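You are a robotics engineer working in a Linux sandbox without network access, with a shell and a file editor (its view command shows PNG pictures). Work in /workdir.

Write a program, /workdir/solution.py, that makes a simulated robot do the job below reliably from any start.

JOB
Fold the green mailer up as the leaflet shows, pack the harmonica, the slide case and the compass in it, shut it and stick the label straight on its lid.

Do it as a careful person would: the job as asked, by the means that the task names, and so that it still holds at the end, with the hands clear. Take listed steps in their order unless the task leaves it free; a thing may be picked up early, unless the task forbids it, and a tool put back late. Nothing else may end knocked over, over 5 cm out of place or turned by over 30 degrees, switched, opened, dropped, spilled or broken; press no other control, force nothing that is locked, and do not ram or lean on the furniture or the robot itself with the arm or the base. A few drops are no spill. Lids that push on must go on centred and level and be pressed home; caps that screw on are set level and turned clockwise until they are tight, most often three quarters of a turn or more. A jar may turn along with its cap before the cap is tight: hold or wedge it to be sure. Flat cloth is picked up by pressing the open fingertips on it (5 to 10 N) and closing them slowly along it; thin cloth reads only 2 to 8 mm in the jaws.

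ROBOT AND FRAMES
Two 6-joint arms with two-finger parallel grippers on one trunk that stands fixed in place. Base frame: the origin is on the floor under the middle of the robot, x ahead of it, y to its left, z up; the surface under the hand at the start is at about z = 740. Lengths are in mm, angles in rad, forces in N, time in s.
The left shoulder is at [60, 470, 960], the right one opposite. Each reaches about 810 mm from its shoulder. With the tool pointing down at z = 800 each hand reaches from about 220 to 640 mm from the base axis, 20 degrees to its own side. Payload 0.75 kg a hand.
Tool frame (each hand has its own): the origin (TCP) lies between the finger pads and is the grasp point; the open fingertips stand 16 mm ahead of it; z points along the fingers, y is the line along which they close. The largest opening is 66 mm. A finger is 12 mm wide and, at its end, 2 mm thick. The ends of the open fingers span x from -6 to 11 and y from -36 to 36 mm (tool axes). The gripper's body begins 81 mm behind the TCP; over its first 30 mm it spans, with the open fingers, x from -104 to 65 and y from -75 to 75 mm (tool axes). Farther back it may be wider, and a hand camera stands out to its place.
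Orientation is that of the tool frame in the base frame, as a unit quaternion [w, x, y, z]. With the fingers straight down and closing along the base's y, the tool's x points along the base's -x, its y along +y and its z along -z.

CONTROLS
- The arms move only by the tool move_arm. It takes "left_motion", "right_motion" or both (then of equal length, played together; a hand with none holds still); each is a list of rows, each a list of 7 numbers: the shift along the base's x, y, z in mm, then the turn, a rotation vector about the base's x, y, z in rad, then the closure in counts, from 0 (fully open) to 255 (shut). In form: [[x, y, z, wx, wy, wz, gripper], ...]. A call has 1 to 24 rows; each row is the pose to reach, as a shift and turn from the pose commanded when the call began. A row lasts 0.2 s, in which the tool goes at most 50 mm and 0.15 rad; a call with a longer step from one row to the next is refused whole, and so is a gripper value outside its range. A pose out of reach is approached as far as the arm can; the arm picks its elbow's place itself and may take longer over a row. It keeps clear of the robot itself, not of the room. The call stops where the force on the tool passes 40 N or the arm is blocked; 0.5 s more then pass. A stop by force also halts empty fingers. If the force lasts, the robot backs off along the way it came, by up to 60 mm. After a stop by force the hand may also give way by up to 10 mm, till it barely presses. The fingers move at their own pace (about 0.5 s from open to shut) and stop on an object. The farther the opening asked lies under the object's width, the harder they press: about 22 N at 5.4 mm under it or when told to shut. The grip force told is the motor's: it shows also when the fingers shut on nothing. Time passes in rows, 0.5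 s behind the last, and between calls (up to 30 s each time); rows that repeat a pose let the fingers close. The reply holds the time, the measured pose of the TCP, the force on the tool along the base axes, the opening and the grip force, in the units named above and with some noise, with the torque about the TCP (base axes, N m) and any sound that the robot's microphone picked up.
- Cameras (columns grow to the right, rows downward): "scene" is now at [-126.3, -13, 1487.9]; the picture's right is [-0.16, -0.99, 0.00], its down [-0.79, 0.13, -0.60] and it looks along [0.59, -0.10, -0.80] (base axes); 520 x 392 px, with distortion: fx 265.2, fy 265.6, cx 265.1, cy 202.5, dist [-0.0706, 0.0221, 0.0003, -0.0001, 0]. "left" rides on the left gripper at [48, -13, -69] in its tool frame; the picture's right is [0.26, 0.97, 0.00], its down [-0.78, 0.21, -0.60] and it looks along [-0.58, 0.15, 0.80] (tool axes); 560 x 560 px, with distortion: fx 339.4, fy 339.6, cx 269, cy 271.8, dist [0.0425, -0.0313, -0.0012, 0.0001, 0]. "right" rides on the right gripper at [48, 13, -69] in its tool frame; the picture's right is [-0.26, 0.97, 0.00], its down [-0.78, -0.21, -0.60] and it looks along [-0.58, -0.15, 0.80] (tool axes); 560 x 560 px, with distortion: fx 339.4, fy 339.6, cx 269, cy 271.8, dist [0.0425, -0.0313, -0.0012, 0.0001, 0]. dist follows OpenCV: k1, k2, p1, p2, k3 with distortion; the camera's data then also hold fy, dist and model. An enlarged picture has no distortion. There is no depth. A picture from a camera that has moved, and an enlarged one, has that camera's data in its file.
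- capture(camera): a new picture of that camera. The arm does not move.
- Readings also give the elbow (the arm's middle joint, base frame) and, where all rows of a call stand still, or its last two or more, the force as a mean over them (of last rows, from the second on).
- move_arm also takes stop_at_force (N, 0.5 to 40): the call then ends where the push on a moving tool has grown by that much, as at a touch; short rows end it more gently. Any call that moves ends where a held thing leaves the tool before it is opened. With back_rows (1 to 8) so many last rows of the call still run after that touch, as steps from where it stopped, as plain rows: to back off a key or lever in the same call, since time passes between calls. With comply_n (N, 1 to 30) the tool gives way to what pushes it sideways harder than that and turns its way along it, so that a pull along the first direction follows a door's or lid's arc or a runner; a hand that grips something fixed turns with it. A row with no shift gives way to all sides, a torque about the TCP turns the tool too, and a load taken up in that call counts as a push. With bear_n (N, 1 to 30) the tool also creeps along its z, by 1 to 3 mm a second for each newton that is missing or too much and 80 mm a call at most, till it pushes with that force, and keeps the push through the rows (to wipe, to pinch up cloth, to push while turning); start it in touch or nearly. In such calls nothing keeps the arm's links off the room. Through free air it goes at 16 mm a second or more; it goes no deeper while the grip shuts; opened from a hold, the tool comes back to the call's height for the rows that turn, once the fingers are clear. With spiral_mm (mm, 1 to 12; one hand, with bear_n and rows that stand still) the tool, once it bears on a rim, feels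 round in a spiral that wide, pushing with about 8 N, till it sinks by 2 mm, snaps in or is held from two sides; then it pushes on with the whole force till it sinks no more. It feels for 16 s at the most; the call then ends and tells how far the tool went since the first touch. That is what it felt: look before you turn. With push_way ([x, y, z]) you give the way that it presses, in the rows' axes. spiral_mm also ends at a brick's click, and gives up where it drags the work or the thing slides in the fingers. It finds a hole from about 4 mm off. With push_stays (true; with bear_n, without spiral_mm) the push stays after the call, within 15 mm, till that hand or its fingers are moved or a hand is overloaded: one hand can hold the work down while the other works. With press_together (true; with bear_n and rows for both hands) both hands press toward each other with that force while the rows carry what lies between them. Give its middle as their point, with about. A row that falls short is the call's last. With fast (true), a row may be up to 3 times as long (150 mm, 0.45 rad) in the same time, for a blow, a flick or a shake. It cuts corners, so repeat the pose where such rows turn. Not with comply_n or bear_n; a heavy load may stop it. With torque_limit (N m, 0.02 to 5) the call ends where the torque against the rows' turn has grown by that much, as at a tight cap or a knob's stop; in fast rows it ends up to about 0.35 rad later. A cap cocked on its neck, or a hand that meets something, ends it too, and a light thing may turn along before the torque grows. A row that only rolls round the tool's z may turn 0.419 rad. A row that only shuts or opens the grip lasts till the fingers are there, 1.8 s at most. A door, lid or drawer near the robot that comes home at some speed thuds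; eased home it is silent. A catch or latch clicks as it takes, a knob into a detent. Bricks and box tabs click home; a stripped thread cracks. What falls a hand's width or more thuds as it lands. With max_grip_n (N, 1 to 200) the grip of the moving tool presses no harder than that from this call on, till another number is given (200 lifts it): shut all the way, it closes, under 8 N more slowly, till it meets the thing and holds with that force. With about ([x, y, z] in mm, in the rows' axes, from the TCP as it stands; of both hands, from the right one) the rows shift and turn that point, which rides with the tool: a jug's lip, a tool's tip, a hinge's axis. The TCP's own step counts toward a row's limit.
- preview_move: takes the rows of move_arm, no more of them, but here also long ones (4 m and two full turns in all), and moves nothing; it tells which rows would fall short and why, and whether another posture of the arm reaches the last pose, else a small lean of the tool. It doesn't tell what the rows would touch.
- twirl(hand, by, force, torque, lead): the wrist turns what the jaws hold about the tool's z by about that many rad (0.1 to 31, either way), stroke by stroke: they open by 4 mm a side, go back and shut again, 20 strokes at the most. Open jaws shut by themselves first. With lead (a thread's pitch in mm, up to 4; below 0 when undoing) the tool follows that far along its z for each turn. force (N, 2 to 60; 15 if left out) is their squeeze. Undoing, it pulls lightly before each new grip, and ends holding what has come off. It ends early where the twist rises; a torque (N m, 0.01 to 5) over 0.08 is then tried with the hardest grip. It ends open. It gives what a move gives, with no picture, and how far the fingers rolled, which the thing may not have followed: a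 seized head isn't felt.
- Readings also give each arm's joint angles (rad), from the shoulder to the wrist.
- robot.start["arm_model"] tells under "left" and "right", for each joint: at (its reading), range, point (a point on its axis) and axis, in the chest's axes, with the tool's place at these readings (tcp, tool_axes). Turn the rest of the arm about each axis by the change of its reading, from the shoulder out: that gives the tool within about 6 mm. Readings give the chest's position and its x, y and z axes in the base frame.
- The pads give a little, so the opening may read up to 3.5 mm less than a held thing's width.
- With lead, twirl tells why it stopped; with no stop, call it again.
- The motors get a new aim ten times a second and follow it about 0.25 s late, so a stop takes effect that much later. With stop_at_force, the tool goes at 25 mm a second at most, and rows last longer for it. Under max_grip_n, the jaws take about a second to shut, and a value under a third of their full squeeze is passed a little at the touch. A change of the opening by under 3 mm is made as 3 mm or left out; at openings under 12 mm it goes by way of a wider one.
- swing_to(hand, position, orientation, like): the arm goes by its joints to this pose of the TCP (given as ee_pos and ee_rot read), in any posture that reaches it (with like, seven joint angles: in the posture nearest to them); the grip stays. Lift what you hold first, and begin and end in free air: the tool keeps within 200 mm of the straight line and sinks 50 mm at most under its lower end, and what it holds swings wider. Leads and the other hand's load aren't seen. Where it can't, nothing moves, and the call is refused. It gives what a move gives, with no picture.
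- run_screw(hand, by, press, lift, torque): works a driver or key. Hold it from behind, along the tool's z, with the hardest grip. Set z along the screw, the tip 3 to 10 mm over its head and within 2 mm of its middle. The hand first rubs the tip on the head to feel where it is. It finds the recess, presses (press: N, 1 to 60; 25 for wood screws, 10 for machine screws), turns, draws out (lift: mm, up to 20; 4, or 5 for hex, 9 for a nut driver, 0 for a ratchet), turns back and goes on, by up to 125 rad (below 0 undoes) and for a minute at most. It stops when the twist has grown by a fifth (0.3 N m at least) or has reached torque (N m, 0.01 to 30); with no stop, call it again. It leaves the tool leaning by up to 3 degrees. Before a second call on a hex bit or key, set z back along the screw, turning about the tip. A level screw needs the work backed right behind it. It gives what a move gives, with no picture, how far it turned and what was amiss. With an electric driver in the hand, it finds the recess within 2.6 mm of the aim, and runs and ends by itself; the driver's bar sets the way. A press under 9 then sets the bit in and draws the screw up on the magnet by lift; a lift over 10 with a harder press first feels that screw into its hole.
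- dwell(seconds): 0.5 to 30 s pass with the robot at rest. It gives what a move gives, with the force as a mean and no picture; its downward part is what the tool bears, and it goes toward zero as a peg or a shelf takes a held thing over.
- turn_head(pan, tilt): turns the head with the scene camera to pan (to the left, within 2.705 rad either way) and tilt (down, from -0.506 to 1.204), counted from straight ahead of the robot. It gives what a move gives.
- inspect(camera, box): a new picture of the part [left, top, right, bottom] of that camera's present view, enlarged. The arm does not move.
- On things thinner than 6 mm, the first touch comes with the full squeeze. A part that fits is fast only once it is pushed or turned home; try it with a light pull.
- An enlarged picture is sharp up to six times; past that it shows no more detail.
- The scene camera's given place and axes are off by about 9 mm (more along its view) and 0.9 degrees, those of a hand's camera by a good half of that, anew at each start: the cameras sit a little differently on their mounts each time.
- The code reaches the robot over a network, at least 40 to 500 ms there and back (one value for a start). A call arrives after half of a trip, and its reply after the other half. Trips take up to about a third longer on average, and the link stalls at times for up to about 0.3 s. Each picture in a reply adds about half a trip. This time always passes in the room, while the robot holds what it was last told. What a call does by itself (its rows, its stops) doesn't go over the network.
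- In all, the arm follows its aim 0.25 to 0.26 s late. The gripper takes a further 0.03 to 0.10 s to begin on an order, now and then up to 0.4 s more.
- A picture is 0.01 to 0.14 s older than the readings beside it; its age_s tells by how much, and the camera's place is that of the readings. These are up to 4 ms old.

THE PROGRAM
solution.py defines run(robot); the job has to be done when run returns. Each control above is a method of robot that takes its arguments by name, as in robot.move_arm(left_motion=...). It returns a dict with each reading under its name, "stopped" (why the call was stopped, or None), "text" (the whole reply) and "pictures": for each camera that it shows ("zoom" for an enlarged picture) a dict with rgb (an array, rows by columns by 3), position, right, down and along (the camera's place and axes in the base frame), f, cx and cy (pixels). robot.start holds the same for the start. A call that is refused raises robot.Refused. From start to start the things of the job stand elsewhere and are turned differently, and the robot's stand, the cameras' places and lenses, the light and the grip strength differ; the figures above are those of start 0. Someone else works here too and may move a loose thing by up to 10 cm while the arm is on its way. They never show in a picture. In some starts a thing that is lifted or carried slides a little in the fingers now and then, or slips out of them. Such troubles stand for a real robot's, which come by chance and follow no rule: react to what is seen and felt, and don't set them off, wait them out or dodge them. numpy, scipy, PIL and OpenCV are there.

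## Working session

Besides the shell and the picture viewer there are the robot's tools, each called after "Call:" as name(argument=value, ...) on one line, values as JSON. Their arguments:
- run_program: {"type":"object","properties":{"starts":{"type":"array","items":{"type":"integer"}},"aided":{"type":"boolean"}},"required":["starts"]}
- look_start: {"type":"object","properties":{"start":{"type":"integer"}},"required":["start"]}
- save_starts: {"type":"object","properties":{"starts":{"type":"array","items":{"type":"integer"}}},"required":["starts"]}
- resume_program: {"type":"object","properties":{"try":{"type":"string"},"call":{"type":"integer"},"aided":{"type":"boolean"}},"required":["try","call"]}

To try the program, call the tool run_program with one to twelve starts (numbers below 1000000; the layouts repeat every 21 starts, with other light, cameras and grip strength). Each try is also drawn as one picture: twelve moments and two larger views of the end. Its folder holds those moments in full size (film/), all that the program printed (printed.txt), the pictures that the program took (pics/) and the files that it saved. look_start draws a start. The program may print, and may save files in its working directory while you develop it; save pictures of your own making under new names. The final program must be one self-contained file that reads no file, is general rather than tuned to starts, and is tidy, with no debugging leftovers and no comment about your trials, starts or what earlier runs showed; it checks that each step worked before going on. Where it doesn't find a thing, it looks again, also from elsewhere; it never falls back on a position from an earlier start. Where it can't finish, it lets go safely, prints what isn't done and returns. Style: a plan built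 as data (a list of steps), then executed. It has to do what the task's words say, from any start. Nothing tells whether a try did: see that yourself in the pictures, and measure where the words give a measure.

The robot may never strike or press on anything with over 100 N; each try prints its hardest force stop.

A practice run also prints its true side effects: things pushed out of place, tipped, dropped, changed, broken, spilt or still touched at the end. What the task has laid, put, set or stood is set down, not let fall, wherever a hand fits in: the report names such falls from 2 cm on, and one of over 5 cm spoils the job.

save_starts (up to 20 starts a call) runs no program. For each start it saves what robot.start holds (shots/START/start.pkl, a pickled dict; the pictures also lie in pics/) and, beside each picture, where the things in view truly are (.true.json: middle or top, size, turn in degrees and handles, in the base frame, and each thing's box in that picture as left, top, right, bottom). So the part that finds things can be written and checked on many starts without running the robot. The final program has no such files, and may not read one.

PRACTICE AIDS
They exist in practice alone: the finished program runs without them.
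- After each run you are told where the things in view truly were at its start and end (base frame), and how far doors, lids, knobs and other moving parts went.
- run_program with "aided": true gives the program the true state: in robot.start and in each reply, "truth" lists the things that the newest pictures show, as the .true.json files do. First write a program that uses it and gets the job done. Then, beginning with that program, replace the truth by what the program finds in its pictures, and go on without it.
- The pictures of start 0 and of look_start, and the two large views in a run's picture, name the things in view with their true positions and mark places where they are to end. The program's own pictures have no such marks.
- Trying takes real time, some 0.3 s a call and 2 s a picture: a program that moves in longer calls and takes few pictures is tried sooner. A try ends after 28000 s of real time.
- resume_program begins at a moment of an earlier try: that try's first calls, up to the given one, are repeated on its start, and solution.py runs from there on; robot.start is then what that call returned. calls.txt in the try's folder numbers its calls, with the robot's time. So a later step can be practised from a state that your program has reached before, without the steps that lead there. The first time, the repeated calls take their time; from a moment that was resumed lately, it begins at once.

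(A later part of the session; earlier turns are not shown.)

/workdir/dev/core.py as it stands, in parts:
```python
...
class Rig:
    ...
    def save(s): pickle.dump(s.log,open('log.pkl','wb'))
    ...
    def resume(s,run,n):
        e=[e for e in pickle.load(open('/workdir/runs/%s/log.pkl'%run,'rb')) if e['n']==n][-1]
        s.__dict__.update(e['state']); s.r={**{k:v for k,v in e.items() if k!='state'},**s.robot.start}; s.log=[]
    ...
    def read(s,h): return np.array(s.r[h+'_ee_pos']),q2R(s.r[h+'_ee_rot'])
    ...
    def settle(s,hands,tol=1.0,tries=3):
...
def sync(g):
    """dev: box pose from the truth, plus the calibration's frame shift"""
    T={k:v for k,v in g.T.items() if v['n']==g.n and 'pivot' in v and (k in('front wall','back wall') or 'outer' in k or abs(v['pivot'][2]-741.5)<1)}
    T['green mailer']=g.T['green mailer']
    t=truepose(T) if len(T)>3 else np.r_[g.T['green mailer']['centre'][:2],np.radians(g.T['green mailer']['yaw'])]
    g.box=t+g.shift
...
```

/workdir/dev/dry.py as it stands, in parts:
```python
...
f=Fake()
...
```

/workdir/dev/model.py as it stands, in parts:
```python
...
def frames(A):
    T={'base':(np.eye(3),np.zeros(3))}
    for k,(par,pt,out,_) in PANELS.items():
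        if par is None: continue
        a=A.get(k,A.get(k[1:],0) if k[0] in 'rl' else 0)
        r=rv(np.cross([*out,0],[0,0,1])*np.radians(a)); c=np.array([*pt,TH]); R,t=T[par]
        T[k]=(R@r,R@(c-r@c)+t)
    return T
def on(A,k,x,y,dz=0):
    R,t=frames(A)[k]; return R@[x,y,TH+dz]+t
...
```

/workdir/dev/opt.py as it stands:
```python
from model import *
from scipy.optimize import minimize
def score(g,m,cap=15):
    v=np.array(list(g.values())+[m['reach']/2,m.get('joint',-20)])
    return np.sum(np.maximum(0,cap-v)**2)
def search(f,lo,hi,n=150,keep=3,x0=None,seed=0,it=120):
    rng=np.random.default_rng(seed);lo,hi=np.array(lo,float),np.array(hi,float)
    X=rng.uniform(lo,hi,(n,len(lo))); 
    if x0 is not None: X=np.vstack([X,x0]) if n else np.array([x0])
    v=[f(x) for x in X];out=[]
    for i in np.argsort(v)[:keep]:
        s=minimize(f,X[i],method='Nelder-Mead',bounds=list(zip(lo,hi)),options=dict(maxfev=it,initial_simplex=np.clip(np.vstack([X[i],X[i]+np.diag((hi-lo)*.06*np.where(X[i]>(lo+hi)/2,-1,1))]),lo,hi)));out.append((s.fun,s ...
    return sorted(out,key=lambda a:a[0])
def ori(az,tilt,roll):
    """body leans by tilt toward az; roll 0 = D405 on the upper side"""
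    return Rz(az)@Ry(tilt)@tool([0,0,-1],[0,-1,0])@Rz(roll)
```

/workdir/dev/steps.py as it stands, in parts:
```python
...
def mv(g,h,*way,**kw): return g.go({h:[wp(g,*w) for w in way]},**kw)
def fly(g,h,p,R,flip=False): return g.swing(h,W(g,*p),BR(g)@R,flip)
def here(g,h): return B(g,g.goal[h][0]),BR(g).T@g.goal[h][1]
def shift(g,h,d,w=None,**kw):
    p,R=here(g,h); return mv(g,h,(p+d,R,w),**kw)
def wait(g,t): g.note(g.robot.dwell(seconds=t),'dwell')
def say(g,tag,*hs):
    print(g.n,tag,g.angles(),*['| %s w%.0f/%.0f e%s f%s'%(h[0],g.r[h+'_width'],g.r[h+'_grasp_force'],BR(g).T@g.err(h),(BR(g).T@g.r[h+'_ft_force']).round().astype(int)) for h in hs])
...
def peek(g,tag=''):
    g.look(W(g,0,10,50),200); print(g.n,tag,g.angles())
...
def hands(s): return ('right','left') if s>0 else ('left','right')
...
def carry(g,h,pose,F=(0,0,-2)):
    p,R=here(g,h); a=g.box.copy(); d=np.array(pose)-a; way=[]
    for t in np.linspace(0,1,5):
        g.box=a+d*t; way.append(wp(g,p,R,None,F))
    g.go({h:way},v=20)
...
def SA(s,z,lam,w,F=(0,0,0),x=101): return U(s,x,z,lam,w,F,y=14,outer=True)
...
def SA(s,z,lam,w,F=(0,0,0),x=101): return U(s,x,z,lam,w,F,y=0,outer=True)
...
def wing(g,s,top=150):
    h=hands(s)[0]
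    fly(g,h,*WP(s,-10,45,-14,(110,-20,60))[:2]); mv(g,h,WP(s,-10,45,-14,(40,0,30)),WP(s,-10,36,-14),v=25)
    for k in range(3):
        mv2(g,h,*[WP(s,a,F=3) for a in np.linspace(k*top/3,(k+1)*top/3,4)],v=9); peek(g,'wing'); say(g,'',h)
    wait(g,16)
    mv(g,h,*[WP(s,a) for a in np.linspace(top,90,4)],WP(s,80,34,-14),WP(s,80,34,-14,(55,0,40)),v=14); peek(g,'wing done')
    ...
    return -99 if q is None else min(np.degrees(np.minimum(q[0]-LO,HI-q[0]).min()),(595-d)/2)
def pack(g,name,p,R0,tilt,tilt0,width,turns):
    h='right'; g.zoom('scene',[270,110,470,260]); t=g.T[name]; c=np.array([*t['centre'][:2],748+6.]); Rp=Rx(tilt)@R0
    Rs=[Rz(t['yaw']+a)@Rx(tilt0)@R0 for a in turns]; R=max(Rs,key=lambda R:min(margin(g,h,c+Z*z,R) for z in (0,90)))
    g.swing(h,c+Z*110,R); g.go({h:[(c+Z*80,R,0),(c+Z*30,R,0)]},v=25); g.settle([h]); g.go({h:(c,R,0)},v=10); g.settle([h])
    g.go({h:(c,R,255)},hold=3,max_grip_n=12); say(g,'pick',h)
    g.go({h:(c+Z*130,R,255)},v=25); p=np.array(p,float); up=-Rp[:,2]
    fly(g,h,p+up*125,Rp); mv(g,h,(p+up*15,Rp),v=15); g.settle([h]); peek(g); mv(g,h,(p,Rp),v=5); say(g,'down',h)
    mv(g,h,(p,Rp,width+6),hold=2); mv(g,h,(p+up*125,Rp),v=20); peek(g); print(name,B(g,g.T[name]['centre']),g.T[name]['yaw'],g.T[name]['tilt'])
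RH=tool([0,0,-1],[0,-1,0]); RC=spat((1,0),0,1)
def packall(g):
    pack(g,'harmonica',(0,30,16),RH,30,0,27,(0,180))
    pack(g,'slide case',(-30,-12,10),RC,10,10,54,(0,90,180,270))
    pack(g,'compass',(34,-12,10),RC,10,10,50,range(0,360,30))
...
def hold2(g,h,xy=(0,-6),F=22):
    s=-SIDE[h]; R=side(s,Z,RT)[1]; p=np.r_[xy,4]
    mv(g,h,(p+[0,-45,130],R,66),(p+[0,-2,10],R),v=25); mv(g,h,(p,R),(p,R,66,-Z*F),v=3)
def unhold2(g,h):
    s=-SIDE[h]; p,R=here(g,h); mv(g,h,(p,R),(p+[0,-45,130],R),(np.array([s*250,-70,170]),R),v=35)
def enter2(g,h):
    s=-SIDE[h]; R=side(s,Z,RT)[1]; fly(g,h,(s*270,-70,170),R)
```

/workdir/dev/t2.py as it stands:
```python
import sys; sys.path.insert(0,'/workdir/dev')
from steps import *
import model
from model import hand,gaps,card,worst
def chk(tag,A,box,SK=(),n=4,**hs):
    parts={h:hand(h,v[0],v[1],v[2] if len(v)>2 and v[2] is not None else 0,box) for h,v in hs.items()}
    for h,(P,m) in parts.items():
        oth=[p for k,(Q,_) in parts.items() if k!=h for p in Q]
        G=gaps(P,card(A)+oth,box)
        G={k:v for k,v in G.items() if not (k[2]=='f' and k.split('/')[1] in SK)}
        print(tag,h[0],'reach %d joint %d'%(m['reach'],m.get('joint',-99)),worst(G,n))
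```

View /workdir/pics/a.png

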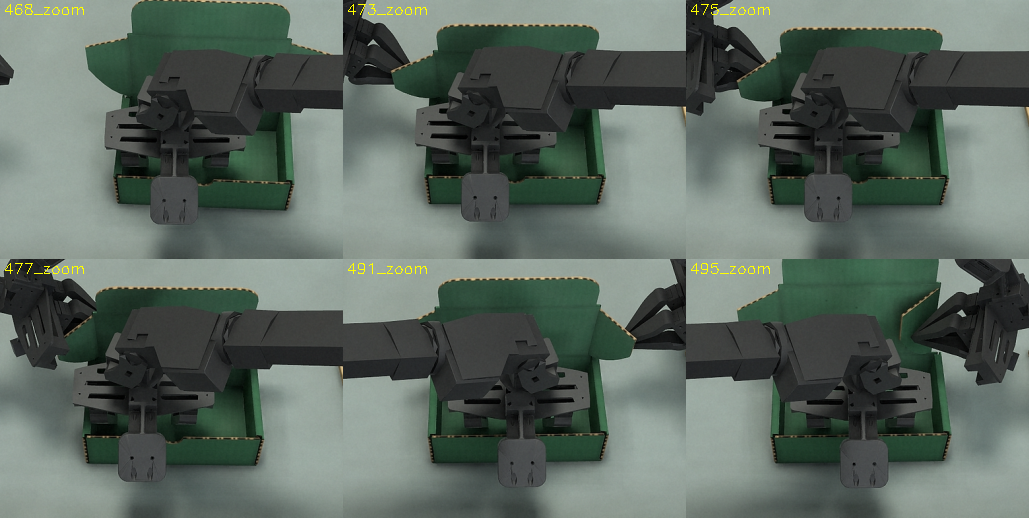

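```bash
cd /workdir
cat >> dev/steps.py <<'E'
def FP(ph,w,L=0,r=14,F=0):
    Rw,t=frames({'B':90,'L':L,'T':ph})['T']
    return (Rw@[0,224.5+r,1.4]+t,Rw@Rx(-90)@RH,w,-Z*F)
def flap(g,top=112):
    h='right'; p,R,*_=FP(0,40)
    fly(g,h,(270,-40,270),R); mv(g,h,(p+Z*75,R,40),v=40); mv(g,h,FP(0,40),v=15); g.settle([h]); peek(g,'over')
    mv(g,h,FP(0,0),hold=4,max_grip_n=22); say(g,'pinch',h); mv(g,h,FP(0,0,F=6))
    for k in range(3): mv(g,h,*[FP(a,0,F=6) for a in np.linspace(k*top/3,(k+1)*top/3,4)],v=6,w=.06); peek(g,'flap'); say(g,'',h)
    wait(g,16); mv(g,h,*[FP(a,0,F=4) for a in np.linspace(top,70,5)],FP(68,0),v=6,w=.08); mv(g,h,FP(68,24),hold=1)
    mv(g,h,FP(68,24,r=70),v=20); peek(g,'flap done')
def VH(L,ph,a=25,r=28,gap=0,tilt=None,w=None,F=0):
    A={'B':90,'L':L,'T':ph}; b=on(A,'L',0,224.5-a,-1.4-gap); f=on(A,'T',0,224.5+r,-1.4)
    if tilt is None: tilt=np.degrees(np.arctan2(b[2]-f[2],b[1]-f[1])); w=np.linalg.norm(b-f)
    R=Rx(tilt)@RH; u=Rx(tilt)@[0,1,0]
    return (b-u*w/2,R,w,R[:,2]*F)
def pin(g,s,F=10):
    h=hands(s)[0]
    fly(g,h,*SA(s,150,60,10,x=230)[:2]); mv(g,h,SA(s,80,60,10,x=125),SA(s,60,60,10,x=104),v=20); g.settle([h]); mv(g,h,SA(s,55,60,10,x=99),SA(s,52,60,10,(0,0,-F),x=99),v=3); say(g,'pin',h)
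def shut(g):
    h='right'; p,R,*_=VH(0,60,gap=6,tilt=0,w=66)
    mv(g,h,(p+[0,-60,110],R,66),(p+Z*80,R,66),v=30); mv(g,h,(p,R),v=15)
    mv(g,h,*[VH(L,60,tilt=0,w=66) for L in np.linspace(0,40,5)],v=8); peek(g,'40'); say(g,'',h)
    mv(g,h,VH(44,62,r=36),VH(46,80,r=32,F=2),v=5); peek(g,'80'); say(g,'',h)
    mv(g,h,VH(48,100,r=30,F=3),VH(50,115,F=3),v=4); peek(g,'115'); say(g,'',h)
    mv(g,h,VH(60,115,F=3),VH(70,112,F=3),v=4); peek(g,'in'); say(g,'',h)
    mv(g,h,VH(73,105,tilt=35,w=55),VH(76,100,tilt=10,w=66),v=5); peek(g,'76'); say(g,'',h)
    mv(g,h,VH(90,90,tilt=10,w=66),VH(90,90,tilt=10,w=66,F=10),v=4); peek(g,'shut'); say(g,'',h); wait(g,15)
    shift(g,h,Z*70,v=10); peek(g,'free'); wait(g,10); peek(g)
E
cat > solution.py <<'E'
import sys; sys.path.insert(0,'/workdir/dev')
from steps import *
def run(robot):
    g=Rig(robot); g.resume('064_start11',416); g.mute=('right front ear','right back ear','left front ear','left back ear','right outer wall','right wall top','right inner wall','left outer wall','left wall top','left inner wall','front wall','back wall')
    try:
        sync(g); enter2(g,'right'); hold2(g,'right',F=20); carry(g,'right',np.r_[395,-20,-np.pi/2]+g.shift,(0,0,-20)); peek(g,'moved'); sync(g); print(here(g,'right')[0])
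        wing(g,-1); shift(g,'left',(-90,0,30)); unhold2(g,'right'); peek(g); sync(g)
        packall(g); mv(g,'right',((270,-70,200),RC),v=40); sync(g)
        flap(g)
    finally: g.save()
E
python - <<'E'
s=open('/workdir/dev/steps.py').read()
s=s.replace("    fly(g,h,p+up*125,Rp); mv(g,h,(p+up*15,Rp),v=15)","    fly(g,h,p+up*125+[230,0,20],Rp); mv(g,h,(p+up*125,Rp),v=40); mv(g,h,(p+up*15,Rp),v=15)")
s=s.replace("mv(g,h,(p+up*125,Rp),v=20); peek(g); print(name","mv(g,h,(p+up*125,Rp),v=20); mv(g,h,(p+up*125+[230,0,20],Rp),v=40); peek(g); print(name")
s=s.replace("def pack(g,name,p,R0,tilt,tilt0,width,turns):","def pack(g,name,p,R0,tilt,tilt0,width,turns):")
open('/workdir/dev/steps.py','w').write(s)
E
python dev/dry.py
cat > dev/t1.py <<'E'
from t2 import *
D={'F':90,'B':90,'fe':90,'be':90,'o':90,'t':80,'i':100,'w':90}
box=(395,-20,-np.pi/2)
for a in (0,60,112): chk('flap %d'%a,{**D,'T':a},box,SK=('T',),n=3,right=FP(a,3))
for L,ph,k in ((0,60,dict(gap=6,tilt=0,w=66)),(40,60,dict(tilt=0,w=66)),(44,62,dict(r=36)),(50,115,{}),(70,112,{}),(73,105,dict(tilt=35,w=55)),(90,90,dict(tilt=10,w=66))):
    v=VH(L,ph,**k); chk('lid %d %d w%d'%(L,ph,v[2]),{**D,'T':ph,'L':L},box,SK=('T','L','lo','lt','li','lfe','lbe'),n=3,right=v,left=SA(-1,52,60,10,x=99))
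E
python dev/t1.py
```

```text
[ 0. -6.  4.]
harmonica [275.9 -14.2  17. ] 5.0 0
slide case [446.9 -27.   16. ] 6.0 0
compass [360.9   9.9  16. ] -18.0 0
                              ~~^^^^^^^^^^^^^^^^^^^^^^^^
  File "/workdir/dev/steps.py", line 7, in mv
    def mv(g,h,*way,**kw): return g.go({h:[wp(g,*w) for w in way]},**kw)
                                  ~~~~^^^^^^^^^^^^^^^^^^^^^^^^^^^^^^^^^^
  File "/workdir/dev/core.py", line 130, in go
    return s.follow(P,**kw)
           ~~~~~~~~^^^^^^^^
  File "/workdir/dev/core.py", line 110, in follow
    q=ik1(h,w[0]-w[1]@TIP,w[1],s.qd[h])-s.off[h]
      ~~~^^^^^^^^^^^^^^^^^^^^^^^^^^^^^^
  File "/workdir/dev/core.py", line 17, in ik1
    if q is None: raise ValueError('%s out of reach %s %.0f'%(h,p,d))
                  ^^^^^^^^^^^^^^^^^^^^^^^^^^^^^^^^^^^^^^^^^^^^^^^^^^^
ValueError: right out of reach [ 437.   -52.4 1015.9] 618

hold2:384 right keepout 0
carry:244 right keepout 0
dry done
flap 0 r reach -29 joint -99 r:f+/L=14 r:f-/L=14 r:cam/T=39
flap 60 r reach 99 joint 33 r:f-/L=9 r:f+/L=11 r:cam/T=39
flap 112 r reach 89 joint 8 r:arm/robot=-1 r:rail/F=8 r:f+/L=10
lid 0 60 w66 r reach -3 joint 13 r:cam/T=22 r:rail/T=34
lid 0 60 w66 l reach 195 joint 31 l:f-/lw=16 l:f+/lw=27 l:f-/B=34
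lid 40 60 w66 r reach 35 joint 26 
lid 40 60 w66 l reach 195 joint 31 l:f-/lw=4 l:f+/lw=10 l:f-/B=34
lid 44 62 w54 r reach 16 joint 20 
lid 44 62 w54 l reach 195 joint 31 l:f-/lw=4 l:f+/lw=8 l:f-/B=34
lid 50 115 w30 r reach 78 joint 32 
lid 50 115 w30 l reach 195 joint 31 l:f-/lw=4 l:f+/lw=8 l:f-/B=34
lid 70 112 w32 r reach 114 joint 31 r:f+/F=7 r:f-/F=32
lid 70 112 w32 l reach 195 joint 31 l:f-/lw=4 l:f+/lw=10 l:f-/B=34
lid 73 105 w55 r reach 112 joint 31 r:f+/F=11 r:f-/F=29 r:rail/robot=37
lid 73 105 w55 l reach 195 joint 31 l:f-/lw=4 l:f+/lw=10 l:f-/B=34
lid 90 90 w66 r reach 81 joint 28 r:f-/F=25 r:f+/F=35 r:d405/l:rail=36
lid 90 90 w66 l reach 195 joint 31 l:f-/lw=4 l:f+/lw=10 l:f-/B=34
```

```bash
cd /workdir; ls; ls dev; wc dev/*.py; cat solution.py
```

```text
dev
pics
runs
shots
solution.py
start0
__pycache__
blank.py
body.py
cal1.py
cal2.py
core.py
dry.py
geo.py
kin.py
lg.py
model.py
opt.py
plot.py
rect.py
rig.py
sheet.py
steps.py
sv1.py
sv2.py
t1.py
t2.py
t3.py
t4.py
top.py
   68   195  4494 dev/blank.py
   14    96   980 dev/body.py
   21    69  1377 dev/cal1.py
   24    80  1604 dev/cal2.py
  243   953 14437 dev/core.py
   48   176  2760 dev/dry.py
   56   170  2884 dev/geo.py
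   24    66  1260 dev/kin.py
    8    42   653 dev/lg.py
   94   320  5947 dev/model.py
   16    58   918 dev/opt.py
   13    45   961 dev/plot.py
   20    47  1074 dev/rect.py
   50   176  2500 dev/rig.py
   12    45   710 dev/sheet.py
  416  1291 27252 dev/steps.py
   20    57   991 dev/sv1.py
   15    33   697 dev/sv2.py
    6    21   511 dev/t1.py
   11    61   557 dev/t2.py
   21   110  1506 dev/t3.py
   18    71  1185 dev/t4.py
   13    29   759 dev/top.py
 1231  4211 76017 total
import sys; sys.path.insert(0,'/workdir/dev')
from steps import *
def run(robot):
    g=Rig(robot); g.resume('064_start11',416); g.mute=('right front ear','right back ear','left front ear','left back ear','right outer wall','right wall top','right inner wall','left outer wall','left wall top','left inner wall','front wall','back wall')
    try:
        sync(g); enter2(g,'right'); hold2(g,'right',F=20); carry(g,'right',np.r_[395,-20,-np.pi/2]+g.shift,(0,0,-20)); peek(g,'moved'); sync(g); print(here(g,'right')[0])
        wing(g,-1); shift(g,'left',(-90,0,30)); unhold2(g,'right'); peek(g); sync(g)
        packall(g); mv(g,'right',((270,-70,200),RC),v=40); sync(g)
        flap(g)
    finally: g.save()
```

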